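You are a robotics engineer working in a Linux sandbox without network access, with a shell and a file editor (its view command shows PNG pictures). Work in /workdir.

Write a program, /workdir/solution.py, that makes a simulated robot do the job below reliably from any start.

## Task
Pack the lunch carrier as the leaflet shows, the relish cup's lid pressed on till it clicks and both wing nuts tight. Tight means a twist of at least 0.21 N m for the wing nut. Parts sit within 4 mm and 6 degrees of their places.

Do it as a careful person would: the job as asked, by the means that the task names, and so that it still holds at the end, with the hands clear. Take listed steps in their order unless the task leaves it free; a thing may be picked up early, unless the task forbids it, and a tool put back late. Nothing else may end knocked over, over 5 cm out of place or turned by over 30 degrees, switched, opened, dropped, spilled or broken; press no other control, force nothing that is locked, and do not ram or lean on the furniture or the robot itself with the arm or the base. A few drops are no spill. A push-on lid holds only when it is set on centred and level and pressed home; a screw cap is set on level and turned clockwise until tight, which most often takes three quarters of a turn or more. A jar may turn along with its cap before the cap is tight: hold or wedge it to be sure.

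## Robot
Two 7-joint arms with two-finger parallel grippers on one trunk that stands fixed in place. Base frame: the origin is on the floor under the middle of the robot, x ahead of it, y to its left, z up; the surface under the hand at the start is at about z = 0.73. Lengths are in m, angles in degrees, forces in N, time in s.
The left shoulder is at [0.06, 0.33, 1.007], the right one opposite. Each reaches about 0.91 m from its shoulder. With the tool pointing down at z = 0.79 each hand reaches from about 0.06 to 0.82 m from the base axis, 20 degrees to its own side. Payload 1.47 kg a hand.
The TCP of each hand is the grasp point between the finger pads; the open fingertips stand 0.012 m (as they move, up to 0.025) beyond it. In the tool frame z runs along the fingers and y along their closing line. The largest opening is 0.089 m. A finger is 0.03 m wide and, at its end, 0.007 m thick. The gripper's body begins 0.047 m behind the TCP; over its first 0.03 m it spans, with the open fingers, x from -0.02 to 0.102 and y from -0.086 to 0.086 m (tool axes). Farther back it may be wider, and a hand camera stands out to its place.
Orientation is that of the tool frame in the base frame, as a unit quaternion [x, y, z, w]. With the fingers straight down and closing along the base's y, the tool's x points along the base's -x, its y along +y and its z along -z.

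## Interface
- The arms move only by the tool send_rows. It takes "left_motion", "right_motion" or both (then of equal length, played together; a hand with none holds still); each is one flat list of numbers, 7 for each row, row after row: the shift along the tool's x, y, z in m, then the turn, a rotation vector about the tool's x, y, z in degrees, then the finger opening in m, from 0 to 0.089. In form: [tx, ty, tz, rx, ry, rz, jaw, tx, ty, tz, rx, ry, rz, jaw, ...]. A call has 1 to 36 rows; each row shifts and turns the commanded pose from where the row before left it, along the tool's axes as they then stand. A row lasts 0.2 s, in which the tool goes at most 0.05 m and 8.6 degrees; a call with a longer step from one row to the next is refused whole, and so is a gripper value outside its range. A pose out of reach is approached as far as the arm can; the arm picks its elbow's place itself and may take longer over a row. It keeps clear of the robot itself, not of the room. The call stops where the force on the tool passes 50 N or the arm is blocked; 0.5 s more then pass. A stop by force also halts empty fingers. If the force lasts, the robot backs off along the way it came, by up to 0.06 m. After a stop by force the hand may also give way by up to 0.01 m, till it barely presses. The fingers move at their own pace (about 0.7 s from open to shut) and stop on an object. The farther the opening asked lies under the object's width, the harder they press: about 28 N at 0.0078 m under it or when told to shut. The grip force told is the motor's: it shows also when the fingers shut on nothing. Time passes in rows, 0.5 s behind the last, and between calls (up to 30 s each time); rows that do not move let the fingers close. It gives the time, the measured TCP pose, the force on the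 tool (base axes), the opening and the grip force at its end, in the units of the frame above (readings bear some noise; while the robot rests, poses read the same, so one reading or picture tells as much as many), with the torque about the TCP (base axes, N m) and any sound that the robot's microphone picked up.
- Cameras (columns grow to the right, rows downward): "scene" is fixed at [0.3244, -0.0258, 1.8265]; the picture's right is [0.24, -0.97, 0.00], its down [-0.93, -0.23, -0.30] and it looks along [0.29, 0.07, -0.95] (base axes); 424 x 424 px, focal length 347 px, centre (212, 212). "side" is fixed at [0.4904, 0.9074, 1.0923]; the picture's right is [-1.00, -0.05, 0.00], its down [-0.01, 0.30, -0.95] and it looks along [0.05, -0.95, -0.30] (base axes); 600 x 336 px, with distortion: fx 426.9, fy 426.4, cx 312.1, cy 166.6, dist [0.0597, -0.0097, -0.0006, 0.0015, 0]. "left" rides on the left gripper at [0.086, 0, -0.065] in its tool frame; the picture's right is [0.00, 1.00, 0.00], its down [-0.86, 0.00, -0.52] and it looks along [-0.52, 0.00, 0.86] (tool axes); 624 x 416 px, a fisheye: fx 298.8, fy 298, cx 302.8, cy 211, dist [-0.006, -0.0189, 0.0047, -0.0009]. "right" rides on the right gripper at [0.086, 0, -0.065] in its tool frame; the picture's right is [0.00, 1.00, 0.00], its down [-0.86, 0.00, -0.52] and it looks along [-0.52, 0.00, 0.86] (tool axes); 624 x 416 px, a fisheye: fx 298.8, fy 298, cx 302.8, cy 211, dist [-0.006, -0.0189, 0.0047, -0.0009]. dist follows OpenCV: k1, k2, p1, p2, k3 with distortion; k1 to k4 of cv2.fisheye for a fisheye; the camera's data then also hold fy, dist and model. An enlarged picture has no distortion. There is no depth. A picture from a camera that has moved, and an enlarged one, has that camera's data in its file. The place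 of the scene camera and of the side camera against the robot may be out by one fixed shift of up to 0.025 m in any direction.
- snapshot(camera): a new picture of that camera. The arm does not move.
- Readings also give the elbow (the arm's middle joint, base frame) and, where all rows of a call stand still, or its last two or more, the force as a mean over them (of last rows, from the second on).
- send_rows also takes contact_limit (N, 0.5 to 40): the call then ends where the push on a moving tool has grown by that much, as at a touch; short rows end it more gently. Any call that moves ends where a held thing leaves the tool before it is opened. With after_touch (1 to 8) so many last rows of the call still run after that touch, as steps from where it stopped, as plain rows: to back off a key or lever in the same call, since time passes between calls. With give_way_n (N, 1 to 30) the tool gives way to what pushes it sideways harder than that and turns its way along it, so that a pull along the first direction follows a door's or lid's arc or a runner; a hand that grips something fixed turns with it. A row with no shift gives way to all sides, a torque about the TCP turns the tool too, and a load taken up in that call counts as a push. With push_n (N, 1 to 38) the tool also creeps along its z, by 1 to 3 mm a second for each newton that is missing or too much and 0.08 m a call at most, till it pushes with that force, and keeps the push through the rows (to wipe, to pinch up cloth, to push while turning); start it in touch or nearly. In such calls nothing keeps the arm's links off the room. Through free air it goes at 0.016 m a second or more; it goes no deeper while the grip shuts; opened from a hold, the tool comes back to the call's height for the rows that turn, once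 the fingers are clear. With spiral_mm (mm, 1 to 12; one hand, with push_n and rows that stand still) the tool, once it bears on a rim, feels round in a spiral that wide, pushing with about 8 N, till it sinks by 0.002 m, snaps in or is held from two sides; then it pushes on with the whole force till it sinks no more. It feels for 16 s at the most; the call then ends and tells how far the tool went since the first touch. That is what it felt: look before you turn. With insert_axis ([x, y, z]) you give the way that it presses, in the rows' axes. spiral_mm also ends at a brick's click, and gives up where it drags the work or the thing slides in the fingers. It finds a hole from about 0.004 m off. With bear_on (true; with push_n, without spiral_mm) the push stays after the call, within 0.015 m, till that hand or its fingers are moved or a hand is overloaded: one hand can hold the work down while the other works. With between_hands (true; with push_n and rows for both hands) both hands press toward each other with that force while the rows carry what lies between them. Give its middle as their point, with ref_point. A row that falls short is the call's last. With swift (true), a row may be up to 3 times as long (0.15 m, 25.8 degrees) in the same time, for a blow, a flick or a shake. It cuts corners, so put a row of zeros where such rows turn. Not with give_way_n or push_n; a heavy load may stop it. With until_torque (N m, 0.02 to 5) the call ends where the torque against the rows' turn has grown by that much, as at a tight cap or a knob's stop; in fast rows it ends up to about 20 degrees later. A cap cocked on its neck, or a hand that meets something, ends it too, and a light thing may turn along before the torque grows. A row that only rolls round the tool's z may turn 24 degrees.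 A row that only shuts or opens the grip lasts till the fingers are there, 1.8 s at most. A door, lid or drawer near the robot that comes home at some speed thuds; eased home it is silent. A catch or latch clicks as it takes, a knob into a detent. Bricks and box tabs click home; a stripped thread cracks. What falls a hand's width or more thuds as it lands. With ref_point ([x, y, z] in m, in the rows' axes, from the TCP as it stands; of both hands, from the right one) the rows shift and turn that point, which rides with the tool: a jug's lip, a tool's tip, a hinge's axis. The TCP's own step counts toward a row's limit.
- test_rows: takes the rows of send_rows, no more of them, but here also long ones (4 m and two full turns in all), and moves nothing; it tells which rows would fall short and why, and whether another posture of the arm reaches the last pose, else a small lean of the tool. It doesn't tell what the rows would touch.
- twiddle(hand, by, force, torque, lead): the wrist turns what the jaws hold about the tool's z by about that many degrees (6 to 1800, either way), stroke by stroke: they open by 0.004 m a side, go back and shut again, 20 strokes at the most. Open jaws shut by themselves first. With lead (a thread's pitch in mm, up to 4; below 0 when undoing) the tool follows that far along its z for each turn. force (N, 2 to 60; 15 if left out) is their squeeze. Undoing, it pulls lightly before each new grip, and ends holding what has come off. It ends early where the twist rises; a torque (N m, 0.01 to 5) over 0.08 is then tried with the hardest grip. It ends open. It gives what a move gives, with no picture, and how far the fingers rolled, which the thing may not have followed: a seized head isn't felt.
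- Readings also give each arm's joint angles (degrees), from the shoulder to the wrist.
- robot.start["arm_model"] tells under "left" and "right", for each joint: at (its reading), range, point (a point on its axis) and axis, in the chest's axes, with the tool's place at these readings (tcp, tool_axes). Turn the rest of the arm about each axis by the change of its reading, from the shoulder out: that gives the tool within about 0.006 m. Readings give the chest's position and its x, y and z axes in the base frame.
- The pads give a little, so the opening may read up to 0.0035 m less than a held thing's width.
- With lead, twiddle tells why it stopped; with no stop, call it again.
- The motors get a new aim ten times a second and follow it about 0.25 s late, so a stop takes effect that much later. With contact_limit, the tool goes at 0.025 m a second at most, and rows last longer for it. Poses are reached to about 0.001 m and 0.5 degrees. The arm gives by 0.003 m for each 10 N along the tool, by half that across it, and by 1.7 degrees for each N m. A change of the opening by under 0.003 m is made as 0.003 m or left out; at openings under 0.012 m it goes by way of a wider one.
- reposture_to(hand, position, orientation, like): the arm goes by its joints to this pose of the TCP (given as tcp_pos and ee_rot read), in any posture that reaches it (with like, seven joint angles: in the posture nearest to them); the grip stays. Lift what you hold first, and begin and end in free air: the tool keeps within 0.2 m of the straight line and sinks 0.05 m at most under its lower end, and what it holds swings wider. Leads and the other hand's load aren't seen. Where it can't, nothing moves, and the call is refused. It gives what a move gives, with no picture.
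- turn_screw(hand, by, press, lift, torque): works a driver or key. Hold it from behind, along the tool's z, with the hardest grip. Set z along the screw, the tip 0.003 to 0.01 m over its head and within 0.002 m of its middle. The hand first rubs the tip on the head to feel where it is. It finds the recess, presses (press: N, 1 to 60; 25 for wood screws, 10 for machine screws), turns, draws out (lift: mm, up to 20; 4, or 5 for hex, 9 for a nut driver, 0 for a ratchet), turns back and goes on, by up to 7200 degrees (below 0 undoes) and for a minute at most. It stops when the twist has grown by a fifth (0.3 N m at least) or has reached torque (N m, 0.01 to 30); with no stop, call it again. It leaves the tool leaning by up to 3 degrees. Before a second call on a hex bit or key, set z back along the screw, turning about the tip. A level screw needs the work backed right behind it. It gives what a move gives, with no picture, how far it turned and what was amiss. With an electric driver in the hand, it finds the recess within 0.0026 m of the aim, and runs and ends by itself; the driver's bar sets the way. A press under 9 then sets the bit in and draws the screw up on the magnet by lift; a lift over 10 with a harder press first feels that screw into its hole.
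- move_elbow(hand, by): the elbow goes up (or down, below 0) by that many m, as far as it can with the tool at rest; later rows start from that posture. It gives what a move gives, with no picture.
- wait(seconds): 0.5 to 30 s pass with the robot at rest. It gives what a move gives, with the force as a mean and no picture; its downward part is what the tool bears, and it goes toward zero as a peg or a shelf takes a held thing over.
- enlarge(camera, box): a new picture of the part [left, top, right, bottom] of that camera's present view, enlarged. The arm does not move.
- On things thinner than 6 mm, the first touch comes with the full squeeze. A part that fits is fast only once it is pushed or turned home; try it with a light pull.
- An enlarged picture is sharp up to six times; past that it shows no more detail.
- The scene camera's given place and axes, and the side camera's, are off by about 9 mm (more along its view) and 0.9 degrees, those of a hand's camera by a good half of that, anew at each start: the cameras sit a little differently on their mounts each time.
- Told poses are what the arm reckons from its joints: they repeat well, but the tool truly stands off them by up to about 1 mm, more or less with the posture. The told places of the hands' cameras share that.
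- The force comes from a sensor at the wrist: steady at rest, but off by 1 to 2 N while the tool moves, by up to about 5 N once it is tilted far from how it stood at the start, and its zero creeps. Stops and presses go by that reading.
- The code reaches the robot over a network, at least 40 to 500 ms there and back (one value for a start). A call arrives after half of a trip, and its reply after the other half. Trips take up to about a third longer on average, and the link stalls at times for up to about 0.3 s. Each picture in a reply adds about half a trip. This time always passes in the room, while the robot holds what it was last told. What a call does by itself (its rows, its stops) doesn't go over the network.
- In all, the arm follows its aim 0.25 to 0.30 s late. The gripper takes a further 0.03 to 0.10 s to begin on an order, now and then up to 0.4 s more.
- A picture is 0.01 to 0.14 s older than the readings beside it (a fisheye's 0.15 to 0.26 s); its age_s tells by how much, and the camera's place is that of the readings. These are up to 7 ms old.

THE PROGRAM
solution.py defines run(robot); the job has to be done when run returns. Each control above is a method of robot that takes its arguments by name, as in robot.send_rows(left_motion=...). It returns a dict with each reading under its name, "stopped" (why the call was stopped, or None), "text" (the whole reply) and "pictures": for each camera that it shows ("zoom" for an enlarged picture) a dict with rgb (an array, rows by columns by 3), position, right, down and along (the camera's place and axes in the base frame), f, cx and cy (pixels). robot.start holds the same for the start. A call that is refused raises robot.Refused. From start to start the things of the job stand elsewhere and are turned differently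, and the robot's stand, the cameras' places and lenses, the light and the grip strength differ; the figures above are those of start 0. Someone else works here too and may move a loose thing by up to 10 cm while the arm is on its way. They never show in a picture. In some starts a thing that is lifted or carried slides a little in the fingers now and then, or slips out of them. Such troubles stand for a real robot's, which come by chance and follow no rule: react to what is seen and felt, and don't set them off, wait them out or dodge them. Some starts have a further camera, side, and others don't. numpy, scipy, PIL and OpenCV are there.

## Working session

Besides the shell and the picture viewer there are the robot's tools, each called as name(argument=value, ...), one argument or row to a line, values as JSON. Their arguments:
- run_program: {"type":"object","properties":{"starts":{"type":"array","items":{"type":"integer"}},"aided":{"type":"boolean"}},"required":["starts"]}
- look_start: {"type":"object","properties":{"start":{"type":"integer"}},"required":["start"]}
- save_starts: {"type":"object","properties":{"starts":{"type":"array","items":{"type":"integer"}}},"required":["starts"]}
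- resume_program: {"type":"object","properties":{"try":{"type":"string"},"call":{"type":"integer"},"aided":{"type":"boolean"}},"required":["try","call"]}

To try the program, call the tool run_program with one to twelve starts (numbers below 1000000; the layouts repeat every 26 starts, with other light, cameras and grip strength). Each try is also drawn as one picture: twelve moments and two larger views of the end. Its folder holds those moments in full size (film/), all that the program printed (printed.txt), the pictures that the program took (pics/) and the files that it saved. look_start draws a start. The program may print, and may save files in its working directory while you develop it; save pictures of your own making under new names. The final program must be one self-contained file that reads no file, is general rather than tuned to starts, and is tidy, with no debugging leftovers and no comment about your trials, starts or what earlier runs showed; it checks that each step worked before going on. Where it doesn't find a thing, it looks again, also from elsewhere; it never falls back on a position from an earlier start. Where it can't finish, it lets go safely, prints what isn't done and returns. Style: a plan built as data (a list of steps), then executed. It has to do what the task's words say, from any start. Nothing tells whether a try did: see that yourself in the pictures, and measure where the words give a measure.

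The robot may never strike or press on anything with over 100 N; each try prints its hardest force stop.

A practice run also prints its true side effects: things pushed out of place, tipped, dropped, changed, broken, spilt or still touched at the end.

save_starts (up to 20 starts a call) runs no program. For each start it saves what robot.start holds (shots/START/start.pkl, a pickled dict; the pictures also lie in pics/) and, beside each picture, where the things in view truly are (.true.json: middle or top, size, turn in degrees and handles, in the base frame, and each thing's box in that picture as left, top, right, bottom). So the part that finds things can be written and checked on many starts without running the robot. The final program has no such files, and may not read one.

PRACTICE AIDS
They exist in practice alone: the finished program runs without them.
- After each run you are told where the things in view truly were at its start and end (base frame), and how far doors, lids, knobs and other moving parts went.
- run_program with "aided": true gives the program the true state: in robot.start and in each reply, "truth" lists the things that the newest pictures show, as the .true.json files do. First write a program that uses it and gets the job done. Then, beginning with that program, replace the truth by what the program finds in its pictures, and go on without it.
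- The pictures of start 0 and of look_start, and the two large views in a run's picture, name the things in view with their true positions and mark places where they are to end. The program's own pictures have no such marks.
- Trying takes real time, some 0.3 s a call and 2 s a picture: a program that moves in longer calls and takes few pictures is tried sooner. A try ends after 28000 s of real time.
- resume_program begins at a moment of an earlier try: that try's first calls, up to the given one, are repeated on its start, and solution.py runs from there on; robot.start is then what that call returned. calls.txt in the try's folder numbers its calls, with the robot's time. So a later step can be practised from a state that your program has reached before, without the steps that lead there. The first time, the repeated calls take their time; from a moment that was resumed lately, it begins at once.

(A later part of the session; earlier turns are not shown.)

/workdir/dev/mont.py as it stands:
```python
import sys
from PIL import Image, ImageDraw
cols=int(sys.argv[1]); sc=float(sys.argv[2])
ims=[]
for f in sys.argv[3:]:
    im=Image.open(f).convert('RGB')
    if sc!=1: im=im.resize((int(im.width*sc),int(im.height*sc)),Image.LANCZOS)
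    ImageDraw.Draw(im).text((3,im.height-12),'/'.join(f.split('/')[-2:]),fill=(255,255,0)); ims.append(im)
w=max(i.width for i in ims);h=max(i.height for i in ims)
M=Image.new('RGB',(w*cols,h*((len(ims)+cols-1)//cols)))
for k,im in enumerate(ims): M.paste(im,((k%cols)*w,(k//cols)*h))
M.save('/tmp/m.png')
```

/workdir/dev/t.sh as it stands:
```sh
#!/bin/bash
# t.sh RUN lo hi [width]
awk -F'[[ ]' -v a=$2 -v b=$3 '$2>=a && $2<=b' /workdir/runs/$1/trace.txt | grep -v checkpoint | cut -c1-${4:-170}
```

View /tmp/m.png

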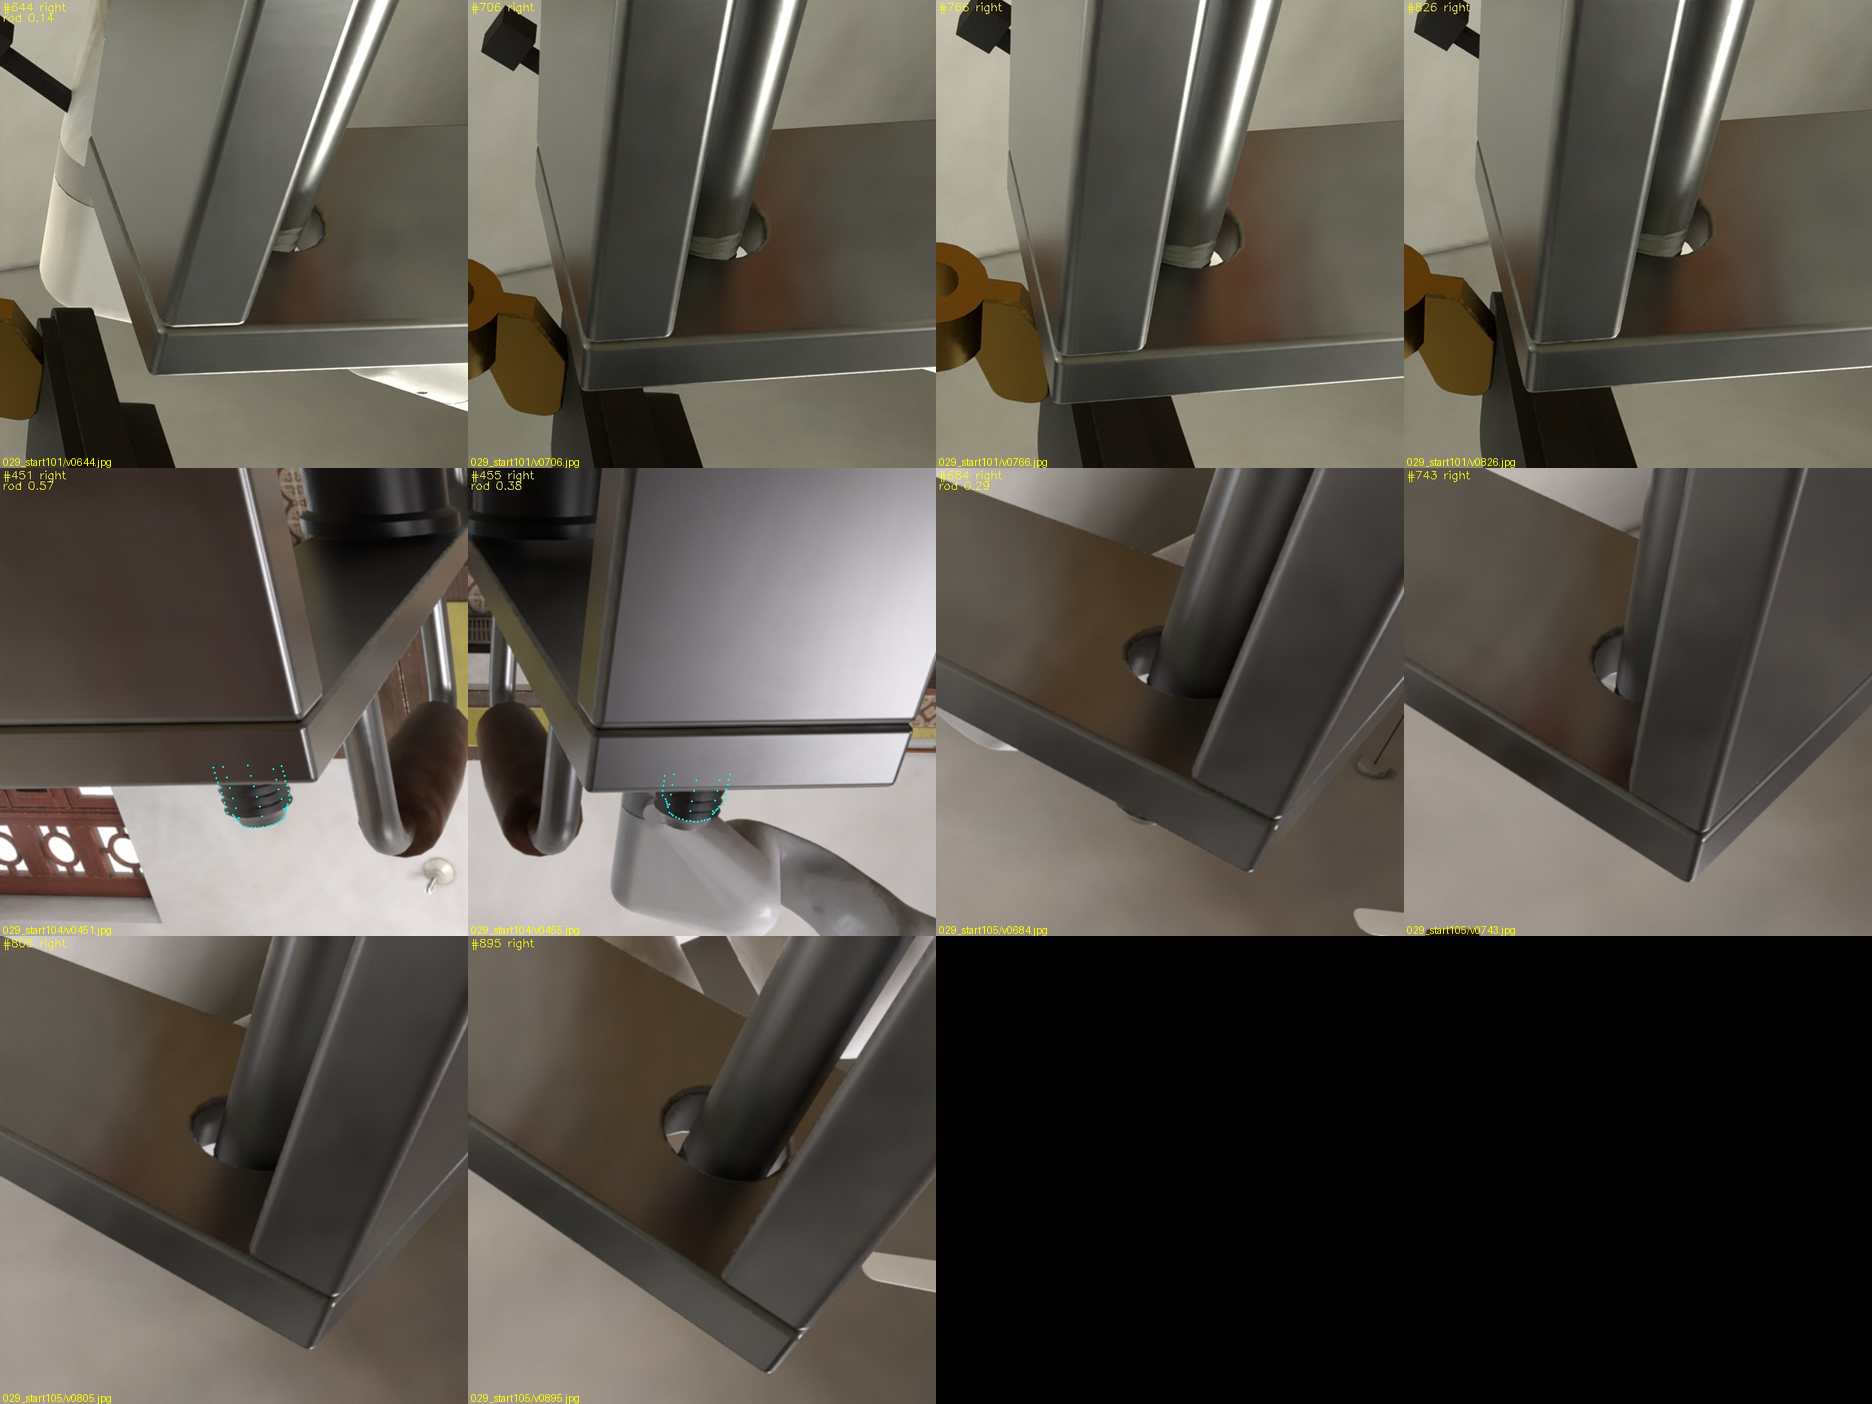

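```bash
cd /workdir && dev/t.sh 029_start101 1100 1290 | grep -v -E "feel|lined|survey"; echo; dev/t.sh 029_start103 850 1002 | grep -v -E "feel|lined|survey"; python dev/mont.py 3 0.9 runs/029_start101/v1204.jpg runs/029_start103/v0875.jpg runs/029_start103/v0900.jpg runs/029_start102/v014[0-2].jpg
```

```text
[1100 1821s] sight first wing nut [483.9 100.4 919. ] y73.5 t0.9 q0.69
[1108 1831s] rolled 5 True l [483.3 100.5 953.8] y69.2 t180.0 lag [-0.5 -1.1 -0.7] F [ 1.4 -0.3  0.1] M [0.03 0.1  0.33] jaw 4.4 22.8
[1109 1832s] rolled 5 True l [483.4 100.7 953.8] y64.3 t179.8 lag [-0.4 -1.  -0.7] F [ 1.4 -0.1 -0.1] M [0.09 0.1  0.48] jaw 4.8 23.3
[1118 1850s] follow handle [557.2 112.3 884.8] y9.8 t1.0 q0.54 frame [556.6 111.7 729.9] y9.8 t0.0
[1119 1850s] follow handle [557.  112.6 884.4] y9.8 t0.9 q0.75 frame [556.5 112.  729.9] y9.8 t0.0
[1119 1850s] #### tighten the second wing nut
[1119 1850s] pair left [629.4 124.6 954.2] y63.8 t180.0 holder [554.2  48.9 913.1] y-5.2 t112.0
[1124 1860s] sight second wing nut [629.4 126.3 920.1] y-114.1 t0.9 q0.76
[1136 1880s] bearing r [553.9  49.  913.5] y-5.1 t111.1 lag [  2.1 -11.2  -3. ] F [-2.3 -2.2 15.5] M [0.27 0.01 0.02] jaw 0.0 19.4
[1137 1880s] sight second wing nut [629.3 126.1 919.6] y-114.5 t0.8 q0.75
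[1143 1888s] rolled 5 True l [628.8 126.1 954.9] y60.6 t179.8 lag [-0.2 -0.4 -0.8] F [ 1.6 -0.5  2.4] M [0.09 0.07 0.05] jaw 4.1 23.0
[1144 1889s] rolled 5 True l [628.8 125.8 955.1] y55.7 t179.9 lag [-0.5 -0.2 -1. ] F [ 2.1 -0.1  2.3] M [0.03 0.12 0.06] jaw 4.1 23.1
[1145 1890s] rolled 5 True l [628.9 125.8 955. ] y51.0 t179.5 lag [-0.4 -0.1 -0.9] F [ 1.8 -0.3  2.4] M [0.05 0.09 0.06] jaw 4.1 23.1
[1146 1891s] rolled 5 True l [628.9 125.8 955. ] y45.8 t179.6 lag [-0.4 -0.1 -0.9] F [ 1.5 -0.2  2.8] M [0.02 0.08 0.07] jaw 4.1 23.1
[1147 1892s] rolled 5 True l [628.9 125.9 955. ] y40.9 t179.8 lag [-0.4 -0.1 -0.9] F [ 1.5 -0.3  2.5] M [ 0.23 -0.09  0.07] jaw 4.1 22.7
[1148 1893s] rolled 5 True l [628.9 125.8 955. ] y35.7 t179.6 lag [-0.4 -0.  -0.9] F [ 2.1 -0.8  2.1] M [0.08 0.08 0.07] jaw 4.1 23.6
[1149 1894s] rolled 5 True l [628.9 125.8 955. ] y30.7 t180.0 lag [-0.4  0.  -0.9] F [ 1.8 -0.3  2.3] M [ 0.17 -0.05  0.07] jaw 4.1 22.9
[1150 1895s] rolled 5 True l [628.9 125.7 954.9] y25.8 t179.7 lag [-0.5  0.2 -0.8] F [1.8 0.  2.1] M [0.07 0.07 0.08] jaw 4.1 23.5
[1151 1896s] rolled 5 True l [628.9 125.7 954.9] y20.8 t179.9 lag [-0.5  0.2 -0.8] F [ 1.9 -0.5  2.4] M [0.   0.09 0.1 ] jaw 4.1 23.4
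[1152 1897s] rolled 5 True l [628.9 125.7 954.9] y15.9 t179.9 lag [-0.4  0.2 -0.8] F [ 2.2 -0.4  2.7] M [0.06 0.12 0.07] jaw 4.1 23.2
[1153 1899s] rolled 5 True l [628.9 125.7 954.9] y10.9 t179.8 lag [-0.4  0.3 -0.8] F [2.1 0.2 2.4] M [-0.01  0.11  0.13] jaw 4.1 23.0
[1154 1900s] rolled 5 True l [628.9 125.7 954.9] y6.0 t179.8 lag [-0.4  0.3 -0.8] F [2.2 0.2 2.2] M [0.02 0.11 0.08] jaw 4.1 23.2
[1155 1901s] rolled 5 True l [628.9 125.6 954.9] y0.6 t179.8 lag [-0.4  0.4 -0.8] F [ 2.  -0.4  2.2] M [0.09 0.09 0.09] jaw 4.1 22.9
[1156 1902s] rolled 5 True l [628.9 125.6 954.8] y-4.4 t179.8 lag [-0.3  0.5 -0.7] F [ 1.9 -0.3  2.6] M [0.02 0.11 0.1 ] jaw 4.1 22.9
[1157 1903s] rolled 5 True l [628.9 125.6 954.8] y-9.0 t179.8 lag [-0.3  0.5 -0.7] F [ 2.  -0.5  2.4] M [0.06 0.07 0.09] jaw 4.1 23.5
[1158 1904s] rolled 5 True l [628.8 125.5 954.8] y-14.3 t179.8 lag [-0.3  0.6 -0.7] F [ 2.3 -0.3  2.5] M [0.06 0.11 0.1 ] jaw 4.1 23.1
[1159 1905s] rolled 5 True l [628.8 125.5 954.8] y-19.1 t179.8 lag [-0.3  0.7 -0.7] F [2.6 0.1 2.8] M [0.05 0.13 0.09] jaw 4.1 23.1
[1160 1906s] rolled 5 True l [628.8 125.5 954.8] y-24.2 t179.8 lag [-0.2  0.7 -0.7] F [ 3.  -0.8  0.5] M [0.02 0.07 0.07] jaw 4.1 23.3
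[1161 1907s] rolled 5 True l [628.8 125.4 954.8] y-29.0 t179.7 lag [-0.1  0.8 -0.7] F [ 2.2 -0.9 -0.2] M [0.05 0.07 0.08] jaw 4.1 23.3
[1162 1908s] rolled 5 True l [628.8 125.4 954.7] y-34.2 t179.7 lag [-0.   0.8 -0.6] F [ 1.9 -0.4 -0.2] M [0.05 0.05 0.09] jaw 4.1 22.7
[1163 1909s] rolled 5 True l [628.8 125.4 954.7] y-38.9 t179.7 lag [ 0.1  0.8 -0.6] F [ 1.9 -0.2  0. ] M [0.06 0.13 0.09] jaw 4.1 22.9
[1164 1910s] rolled 5 True l [628.8 125.4 954.7] y-44.2 t179.6 lag [ 0.1  0.8 -0.6] F [ 2.2 -0.3 -0.3] M [0.03 0.08 0.1 ] jaw 4.1 22.8
[1165 1911s] rolled 5 True l [628.8 125.3 954.7] y-49.2 t179.6 lag [ 0.3  0.8 -0.6] F [ 1.6 -0.4 -0.2] M [0.04 0.06 0.11] jaw 4.1 23.1
[1166 1912s] rolled 5 True l [628.8 125.3 954.7] y-53.9 t179.5 lag [ 0.3  0.8 -0.6] F [ 1.9 -0.9  0.2] M [0.1  0.07 0.1 ] jaw 4.1 22.9
[1167 1913s] rolled 5 True l [628.8 125.3 954.7] y-59.1 t179.4 lag [ 0.4  0.8 -0.6] F [ 2.1 -0.5  0.3] M [0.1  0.08 0.09] jaw 4.1 22.8
[1168 1914s] rolled 5 True l [628.9 125.3 954.6] y-64.2 t179.4 lag [ 0.5  0.6 -0.5] F [-0.3 -2.5  0.3] M [0.15 0.13 0.12] jaw 4.1 23.1
[1169 1915s] rolled 5 True l [628.8 125.3 954.6] y-69.3 t179.6 lag [ 0.5  0.7 -0.5] F [ 0.  -1.9  0.4] M [0.07 0.1  0.1 ] jaw 4.1 22.6
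[1170 1916s] rolled 5 True l [628.8 125.3 954.6] y-74.2 t179.6 lag [ 0.6  0.6 -0.5] F [-0.6 -2.  -0.1] M [0.06 0.08 0.08] jaw 4.1 22.8
[1171 1917s] rolled 5 True l [628.8 125.3 954.6] y-79.0 t179.5 lag [ 0.6  0.6 -0.5] F [-0.6 -2.7  0.1] M [0.06 0.13 0.08] jaw 4.1 22.9
[1172 1918s] rolled 5 True l [628.7 125.3 954.6] y-84.4 t179.6 lag [ 0.7  0.6 -0.5] F [-0.5 -2.7  0.1] M [0.07 0.1  0.09] jaw 4.1 23.6
[1173 1919s] rolled 5 True l [628.8 125.4 954.6] y-89.2 t179.4 lag [ 0.6  0.5 -0.5] F [ 0.  -3.  -0.1] M [0.16 0.07 0.11] jaw 4.1 22.9
[1174 1920s] rolled 5 True l [628.6 125.4 954.6] y-94.0 t179.6 lag [ 0.7  0.6 -0.5] F [ 1.2 -1.7  0.1] M [0.08 0.09 0.11] jaw 4.1 22.9
[1175 1921s] rolled 5 True l [628.7 125.2 954.4] y-99.1 t179.6 lag [ 0.9  0.4 -0.3] F [ 1.2 -1.   0.1] M [0.03 0.09 0.1 ] jaw 4.1 23.1
[1176 1922s] rolled 5 True l [628.7 125.3 954.4] y-104.3 t179.4 lag [ 0.9  0.4 -0.3] F [ 0.9 -1.5 -0.3] M [0.07 0.05 0.11] jaw 4.1 23.2
[1177 1923s] rolled 5 True l [628.6 125.3 954.4] y-109.0 t179.7 lag [ 0.9  0.4 -0.3] F [ 1.4 -2.   0.1] M [0.19 0.09 0.1 ] jaw 4.1 23.4
[1178 1924s] rolled 5 True l [628.6 125.4 954.4] y-114.1 t179.7 lag [ 0.9  0.3 -0.3] F [-0.9 -2.1  0.1] M [0.06 0.08 0.11] jaw 4.1 23.1
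[1179 1925s] rolled 5 True l [628.6 125.4 954.4] y-119.3 t179.8 lag [ 0.9  0.3 -0.3] F [-1.2 -3.1  0. ] M [0.05 0.08 0.11] jaw 4.1 23.4
[1180 1926s] rolled 5 True l [628.6 125.4 954.4] y-124.1 t179.8 lag [ 0.9  0.2 -0.3] F [ 0.4 -2.1  0. ] M [0.06 0.08 0.14] jaw 4.1 23.2
[1181 1928s] rolled 5 True l [628.5 125.4 954.4] y-129.0 t179.8 lag [ 1.   0.2 -0.3] F [ 1.  -1.6 -0.1] M [0.02 0.1  0.11] jaw 4.1 23.1
[1182 1929s] rolled 5 True l [628.5 125.4 954.4] y-134.1 t179.8 lag [ 1.   0.1 -0.3] F [ 0.9 -1.3  0. ] M [0.03 0.08 0.12] jaw 4.1 23.2
[1183 1930s] rolled 5 True l [628.5 125.5 954.3] y-138.9 t179.8 lag [ 0.9  0.1 -0.2] F [-0.7 -2.4  0. ] M [0.05 0.08 0.12] jaw 4.1 22.9
[1184 1931s] rolled 5 True l [628.6 125.4 954.3] y-144.1 t179.5 lag [ 0.9 -0.1 -0.2] F [ 0.  -1.4  0. ] M [0.05 0.03 0.13] jaw 4.1 23.1
[1185 1932s] rolled 5 True l [628.6 125.4 954.3] y-149.2 t179.6 lag [ 0.9 -0.2 -0.2] F [ 0.9 -1.4  0.1] M [0.05 0.09 0.12] jaw 4.1 22.6
[1186 1933s] rolled 5 True l [628.5 125.5 954.3] y-154.3 t179.7 lag [ 0.9 -0.2 -0.2] F [ 1.1 -1.3  0.3] M [0.   0.11 0.14] jaw 4.1 23.0
[1187 1934s] rolled 5 True l [628.5 125.5 954.3] y-159.1 t179.6 lag [ 0.9 -0.2 -0.2] F [ 0.9 -1.7 -0.1] M [0.05 0.07 0.14] jaw 4.1 22.6
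[1188 1935s] rolled 5 True l [628.4 125.6 954.3] y-164.1 t179.9 lag [ 0.9 -0.2 -0.2] F [ 1.5 -1.5  0. ] M [0.04 0.12 0.16] jaw 4.4 23.0
[1197 1956s] follow handle [557.5 112.5 884.7] y9.4 t0.8 q0.55 frame [557.  112.  729.9] y9.5 t0.0
[1198 1956s] follow handle [557.5 112.8 884.4] y9.5 t0.6 q0.75 frame [556.9 112.3 729.9] y9.5 t0.0
[1198 1956s] pair left [629.9 124.5 953.6] y15.6 t180.0 holder [554.3  49.1 913.1] y-5.5 t112.0
[1204 1967s] >>> Could not tighten the second wing nut: the second wing nut is no longer where it was.
[1204 1967s] #### look over the table and find the frame
[1219 1990s] follow handle [555.2 113.4 884.2] y9.3 t0.3 q0.57 frame [554.7 112.9 729.9] y9.4 t0.0
[1220 1990s] follow handle [555.2 113.1 883.8] y9.5 t0.3 q0.81 frame [554.6 112.6 729.9] y9.5 t0.1
[1220 1990s] #### tighten the second wing nut
[1220 1990s] pair left [627.6 124.8 953.6] y15.6 t180.0 holder [552.   49.4 913.1] y-5.5 t112.0
[1226 2006s] sight second wing nut [629.4 125.8 919.8] y16.2 t0.6 q0.82
[1238 2026s] bearing r [552.3  49.4 913.5] y-5.4 t111.3 lag [  1.6 -11.3  -2.8] F [-0.4 -0.4 13.9] M [0.36 0.   0.1 ] jaw 0.0 20.1
[1239 2026s] sight second wing nut [629.7 125.8 919.9] y16.1 t1.1 q0.81
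[1245 2034s] rolled 5 True l [629.3 125.8 955.5] y11.2 t179.7 lag [-0.4 -0.  -1. ] F [ 1.9 -0.4 -0.1] M [0.02 0.14 0.14] jaw 4.1 23.1
[1246 2035s] rolled 5 True l [629.3 125.7 955.5] y6.3 t179.7 lag [-0.4  0.1 -1. ] F [ 2.  -0.3  0. ] M [0.01 0.11 0.15] jaw 4.1 23.0
[1247 2036s] rolled 5 True l [629.4 125.6 955.5] y1.3 t179.7 lag [-0.3  0.2 -1. ] F [ 2.  -0.6 -0.2] M [0.05 0.09 0.17] jaw 4.1 22.9
[1248 2037s] rolled 5 True l [629.4 125.5 955.5] y-3.6 t179.7 lag [-0.3  0.4 -1. ] F [ 2.1 -0.6 -0.1] M [0.01 0.08 0.17] jaw 4.1 23.4
[1249 2038s] rolled 5 True l [629.4 125.4 955.5] y-8.5 t179.7 lag [-0.2  0.5 -1. ] F [ 1.1 -0.4  0. ] M [0.   0.02 0.2 ] jaw 4.4 22.9
[1250 2039s] rolled 5 True l [629.3 125.3 955.5] y-13.6 t179.8 lag [-0.3  0.6 -1. ] F [ 2.4 -0.5  0. ] M [-0.01 -0.01  0.21] jaw 4.4 23.1
[1251 2040s] rolled 5 True l [629.3 125.2 955.4] y-18.5 t179.8 lag [-0.2  0.7 -0.9] F [ 2.3 -0.3 -0.1] M [0.   0.09 0.22] jaw 4.4 22.7
[1252 2042s] rolled 5 True l [629.3 125.2 955.4] y-23.7 t179.7 lag [-0.1  0.7 -0.9] F [-0.4 -1.9 -0.1] M [-0.02  0.13  0.14] jaw 4.1 23.7
[1253 2043s] rolled 5 True l [629.4 125.1 955.4] y-28.4 t179.7 lag [ 0.1  0.8 -0.9] F [-1.  -2.5  0.2] M [0.01 0.1  0.21] jaw 4.4 23.4
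[1254 2044s] rolled 5 True l [629.4 125.1 955.4] y-33.3 t179.6 lag [ 0.2  0.8 -0.9] F [-1.6 -2.8  0. ] M [0.   0.09 0.25] jaw 4.4 23.2
[1255 2045s] rolled 5 True l [629.4 125.2 955.4] y-38.4 t179.5 lag [ 0.2  0.7 -0.9] F [-3.  -3.   0.6] M [-0.08  0.14  0.26] jaw 4.4 23.3
[1256 2046s] rolled 5 True l [629.4 125.1 955.3] y-43.3 t179.6 lag [ 0.3  0.7 -0.8] F [-1.3 -2.5  0. ] M [-0.02  0.1   0.23] jaw 4.4 22.6
[1257 2047s] rolled 5 True l [629.7 125.1 955.2] y-48.4 t179.4 lag [ 0.5  0.5 -0.7] F [-2.6 -2.7  0.2] M [-0.01  0.1   0.23] jaw 4.4 23.4
[1258 2048s] rolled 5 True l [629.7 125.1 955.2] y-53.3 t179.4 lag [ 0.6  0.4 -0.7] F [-2.1 -3.1  0.2] M [0.   0.13 0.23] jaw 4.4 23.0
[1259 2049s] rolled 5 True l [629.6 125.  955.2] y-58.5 t179.6 lag [ 0.7  0.5 -0.7] F [-2.1 -3.4  0. ] M [-0.03  0.15  0.24] jaw 4.4 22.9
[1260 2050s] rolled 5 True l [629.5 125.  955.2] y-63.7 t179.9 lag [ 0.7  0.6 -0.7] F [-2.7 -3.3  0.4] M [0.05 0.24 0.27] jaw 4.4 23.2
[1261 2051s] rolled 5 True l [629.5 125.  955.2] y-68.5 t179.6 lag [ 0.7  0.5 -0.7] F [-2.7 -3.1  0. ] M [0.   0.17 0.26] jaw 4.4 22.9
[1262 2052s] rolled 5 True l [629.4 125.  955.2] y-73.6 t179.6 lag [ 0.7  0.5 -0.7] F [-2.2 -3.5 -0.1] M [0.01 0.08 0.25] jaw 4.4 22.8
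[1263 2053s] rolled 5 True l [629.3 125.  955.2] y-78.6 t179.9 lag [ 0.7  0.6 -0.7] F [-2.4 -3.1  0.1] M [-0.02  0.15  0.24] jaw 4.4 23.3
[1264 2054s] rolled 5 True l [629.4 125.  955.2] y-83.4 t179.5 lag [ 0.8  0.4 -0.7] F [-2.5 -2.9  0.1] M [0.   0.14 0.23] jaw 4.4 22.8
[1265 2055s] rolled 5 True l [629.3 125.  955.2] y-88.5 t179.6 lag [ 0.8  0.4 -0.7] F [-1.9 -3.9  0.1] M [0.06 0.09 0.25] jaw 4.4 22.9
[1266 2056s] rolled 5 True l [629.3 125.  955.1] y-93.4 t179.7 lag [ 0.9  0.4 -0.6] F [-2.2 -3.7 -0.1] M [0.09 0.14 0.28] jaw 4.4 23.3
[1267 2057s] rolled 5 True l [629.3 125.1 955.1] y-98.5 t179.6 lag [ 0.8  0.3 -0.6] F [-2.7 -3.6  0.5] M [0.13 0.14 0.27] jaw 4.4 23.4
[1268 2058s] rolled 5 True l [629.2 125.1 955.1] y-103.4 t179.6 lag [ 0.8  0.3 -0.6] F [-2.4 -3.   0. ] M [-0.14  0.18  0.29] jaw 4.4 22.6
[1269 2060s] rolled 5 True l [629.3 125.1 955.1] y-108.6 t179.5 lag [ 0.8  0.1 -0.6] F [-2.6 -3.   0. ] M [0.02 0.06 0.32] jaw 4.4 23.3
[1270 2061s] rolled 5 True l [629.3 125.1 955.1] y-113.2 t179.4 lag [ 0.8  0.1 -0.6] F [-2.6 -3.2  0.1] M [0.   0.08 0.31] jaw 4.4 22.9
[1271 2062s] rolled 5 True l [629.2 125.1 955.1] y-118.5 t179.5 lag [ 0.9  0.1 -0.6] F [-2.4 -3.5 -0.1] M [-0.11  0.15  0.27] jaw 4.4 23.0
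[1272 2063s] rolled 5 True l [629.2 125.1 955.1] y-123.4 t179.5 lag [ 0.9  0.  -0.6] F [-2.4 -3.7  0.1] M [-0.05  0.11  0.33] jaw 4.4 23.2
[1273 2064s] rolled 5 True l [628.9 125.2 955.1] y-128.4 t179.6 lag [ 1.   0.2 -0.6] F [-2.3 -2.8  0.1] M [-0.06  0.11  0.36] jaw 4.4 22.5
[1282 2084s] follow handle [558.6 113.9 884.4] y8.8 t0.4 q0.51 frame [558.  113.4 729.9] y8.9 t0.1
[1283 2084s] follow handle [558.7 113.8 884.4] y8.9 t0.5 q0.77 frame [558.1 113.3 729.9] y9.0 t0.2
[1286 2092s] >>> The carrier is packed and both wing nuts are tight.
[1286 2092s] real time 3197 cpu 114

[854 1480s] sight second wing nut [526.6 161.1 918.6] y21.7 t0.6 q0.85
[862 1497s] stop: stopped in row 18 (left hand): the torque grew by the amount asked; the commanded pose is now the measured one
[862 1497s] rolled 180 False l [526.3 161.1 953. ] y-152.9 t179.8 lag [0. 0. 0.] F [ 1.2 -0.5  0.5] M [ 0.09  0.19 -0.11] jaw 4.1 25.8
[868 1509s] follow handle [544.4  89.2 883.6] y102.0 t1.0 q0.52 frame [544.7  87.8 729.7] y101.8 t0.0
[869 1509s] follow handle [544.3  89.1 882.4] y101.9 t1.0 q0.72 frame [544.5  87.7 729.7] y101.7 t0.0
[869 1509s] #### tighten the first wing nut
[869 1509s] pair right [559.5  15.2 952.8] y-1.2 t180.0 holder [596.2 115.6 917.7] y61.7 t112.0
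[875 1528s] >>> Could not tighten the first wing nut: the first wing nut is no longer where it was.
[875 1528s] #### look over the table and find the frame
[894 1563s] follow handle [544.4  89.5 884.5] y102.3 t1.1 q0.50 frame [544.6  88.  729.7] y102.1 t0.0
[895 1563s] follow handle [544.2  89.4 883.4] y102.2 t1.0 q0.70 frame [544.5  88.  729.7] y102.0 t0.0
[895 1563s] #### tighten the first wing nut
[895 1563s] pair right [559.8  15.6 952.8] y-0.9 t180.0 holder [595.9 116.1 917.7] y62.0 t112.0
[900 1573s] >>> Could not tighten the first wing nut: the first wing nut is no longer where it was.
[900 1573s] #### look over the table and find the frame
[918 1607s] follow handle [543.8  89.5 884.6] y102.0 t0.5 q0.50 frame [544.1  88.1 729.7] y101.8 t0.0
[919 1607s] follow handle [544.3  89.4 883.8] y102.1 t0.8 q0.70 frame [544.6  87.9 729.7] y101.9 t0.0
[919 1607s] #### tighten the first wing nut
[919 1607s] pair right [559.9  15.5 952.8] y-0.9 t180.0 holder [596.1 116.1 917.7] y61.9 t112.0
[924 1618s] sight first wing nut [558.9  16.4 920.2] y179.6 t6.4 q0.72
[935 1641s] bearing l [595.6 117.3 916.5] y60.2 t111.4 lag [-8.8  1.8 -3.5] F [-0.3  1.8 17.3] M [-0.12  0.18 -0.21] jaw 0.0 21.9
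[936 1641s] sight first wing nut [558.5  16.4 919. ] y179.8 t1.0 q0.81
[942 1650s] rolled 5 True r [557.7  16.2 954.2] y-4.8 t179.6 lag [-0.8  0.2 -0.7] F [ 0.3  0.7 -0.8] M [ 0.05 -0.01  0.22] jaw 4.1 26.4
[943 1652s] rolled 5 True r [557.8  16.3 954.2] y-9.7 t179.6 lag [-0.7  0.2 -0.7] F [-2.3 -2.1 -0.8] M [ 0.01 -0.1   0.27] jaw 4.4 26.3
[944 1653s] rolled 5 True r [557.8  16.3 954.2] y-14.9 t179.7 lag [-0.6  0.2 -0.7] F [-2.5 -1.9 -0.6] M [ 0.   -0.05  0.33] jaw 4.4 26.0
[945 1654s] rolled 5 True r [557.7  16.3 954.2] y-19.7 t179.6 lag [-0.7  0.3 -0.7] F [-2.4 -1.8 -0.9] M [ 0.01 -0.03  0.38] jaw 4.4 26.2
[954 1672s] follow handle [544.5  89.4 884.5] y101.7 t0.8 q0.54 frame [544.8  88.  729.7] y101.5 t0.0
[955 1672s] follow handle [544.5  89.2 883.2] y101.8 t1.0 q0.67 frame [544.8  87.8 729.7] y101.6 t0.0
[955 1672s] #### tighten the second wing nut
[955 1672s] pair left [529.8 160.2 952.6] y24.7 t180.0 holder [505.9  48.8 912.3] y-13.4 t112.0
[961 1690s] sight second wing nut [527.5 161.3 918.1] y-153.2 t1.5 q0.84
[972 1712s] bearing r [506.3  48.1 913.5] y-13.2 t110.7 lag [  1.5 -11.8  -1.5] F [-1.1 -1.  13.9] M [ 0.39 -0.03  0.05] jaw 0.0 22.0
[973 1712s] sight second wing nut [527.8 161.3 918.5] y-153.5 t1.3 q0.87
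[980 1723s] rolled 5 True l [527.1 161.1 953.5] y21.8 t179.8 lag [-1.3  0.7 -1.3] F [-1.4 -2.6  2.8] M [0.13 0.17 0.13] jaw 4.1 25.6
[981 1724s] rolled 5 True l [527.2 161.1 953.5] y17.0 t179.7 lag [-1.2  0.8 -1.3] F [-1.3 -2.9  2.7] M [0.14 0.16 0.11] jaw 4.1 25.7
[982 1725s] rolled 5 True l [527.4 161.1 953.5] y11.9 t179.9 lag [-0.9  1.  -1.3] F [-1.4 -2.5  2.9] M [0.12 0.18 0.12] jaw 4.1 25.9
[983 1726s] rolled 5 True l [527.3 161.1 953.5] y6.9 t179.9 lag [-0.9  1.  -1.3] F [ 1.8 -1.8  2.8] M [0.13 0.19 0.15] jaw 4.1 25.7
[984 1728s] rolled 5 True l [527.4 161.1 953.4] y1.9 t179.9 lag [-0.7  1.1 -1.2] F [ 0.7 -1.6  3.2] M [0.11 0.2  0.17] jaw 4.1 26.1
[985 1729s] rolled 5 True l [527.4 161.  953.4] y-3.0 t179.9 lag [-0.6  1.3 -1.2] F [ 2.2 -1.1  3.1] M [0.14 0.16 0.2 ] jaw 4.1 26.0
[986 1730s] rolled 5 True l [527.4 161.  953.4] y-8.0 t179.9 lag [-0.5  1.3 -1.2] F [ 2.6 -0.7  3.5] M [0.09 0.21 0.2 ] jaw 4.4 26.1
[987 1732s] rolled 5 True l [527.4 161.  953.4] y-12.9 t179.9 lag [-0.4  1.4 -1.2] F [ 2.5 -1.   3.1] M [0.13 0.2  0.25] jaw 4.4 26.4
[988 1733s] rolled 5 True l [527.4 160.9 953.4] y-17.9 t179.9 lag [-0.2  1.5 -1.2] F [ 2.4 -1.   3.5] M [0.09 0.22 0.29] jaw 4.4 26.2
[989 1734s] rolled 5 True l [527.5 160.9 953.4] y-22.9 t179.9 lag [ 0.   1.5 -1.2] F [ 2.  -1.1  3.2] M [0.11 0.14 0.31] jaw 4.4 26.0
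[990 1736s] rolled 5 True l [527.6 160.8 953.4] y-27.7 t179.8 lag [ 0.3  1.5 -1.2] F [ 2.6 -1.5  3.3] M [0.09 0.19 0.37] jaw 4.4 25.8
[999 1753s] follow handle [544.6  89.2 883.1] y101.5 t1.1 q0.54 frame [544.8  87.8 729.7] y101.3 t0.0
[1000 1753s] follow handle [544.   88.8 882.8] y101.3 t0.6 q0.77 frame [544.2  87.3 729.7] y101.1 t0.0
[1002 1761s] >>> The carrier is packed and both wing nuts are tight.
[1002 1761s] real time 2551 cpu 79
```

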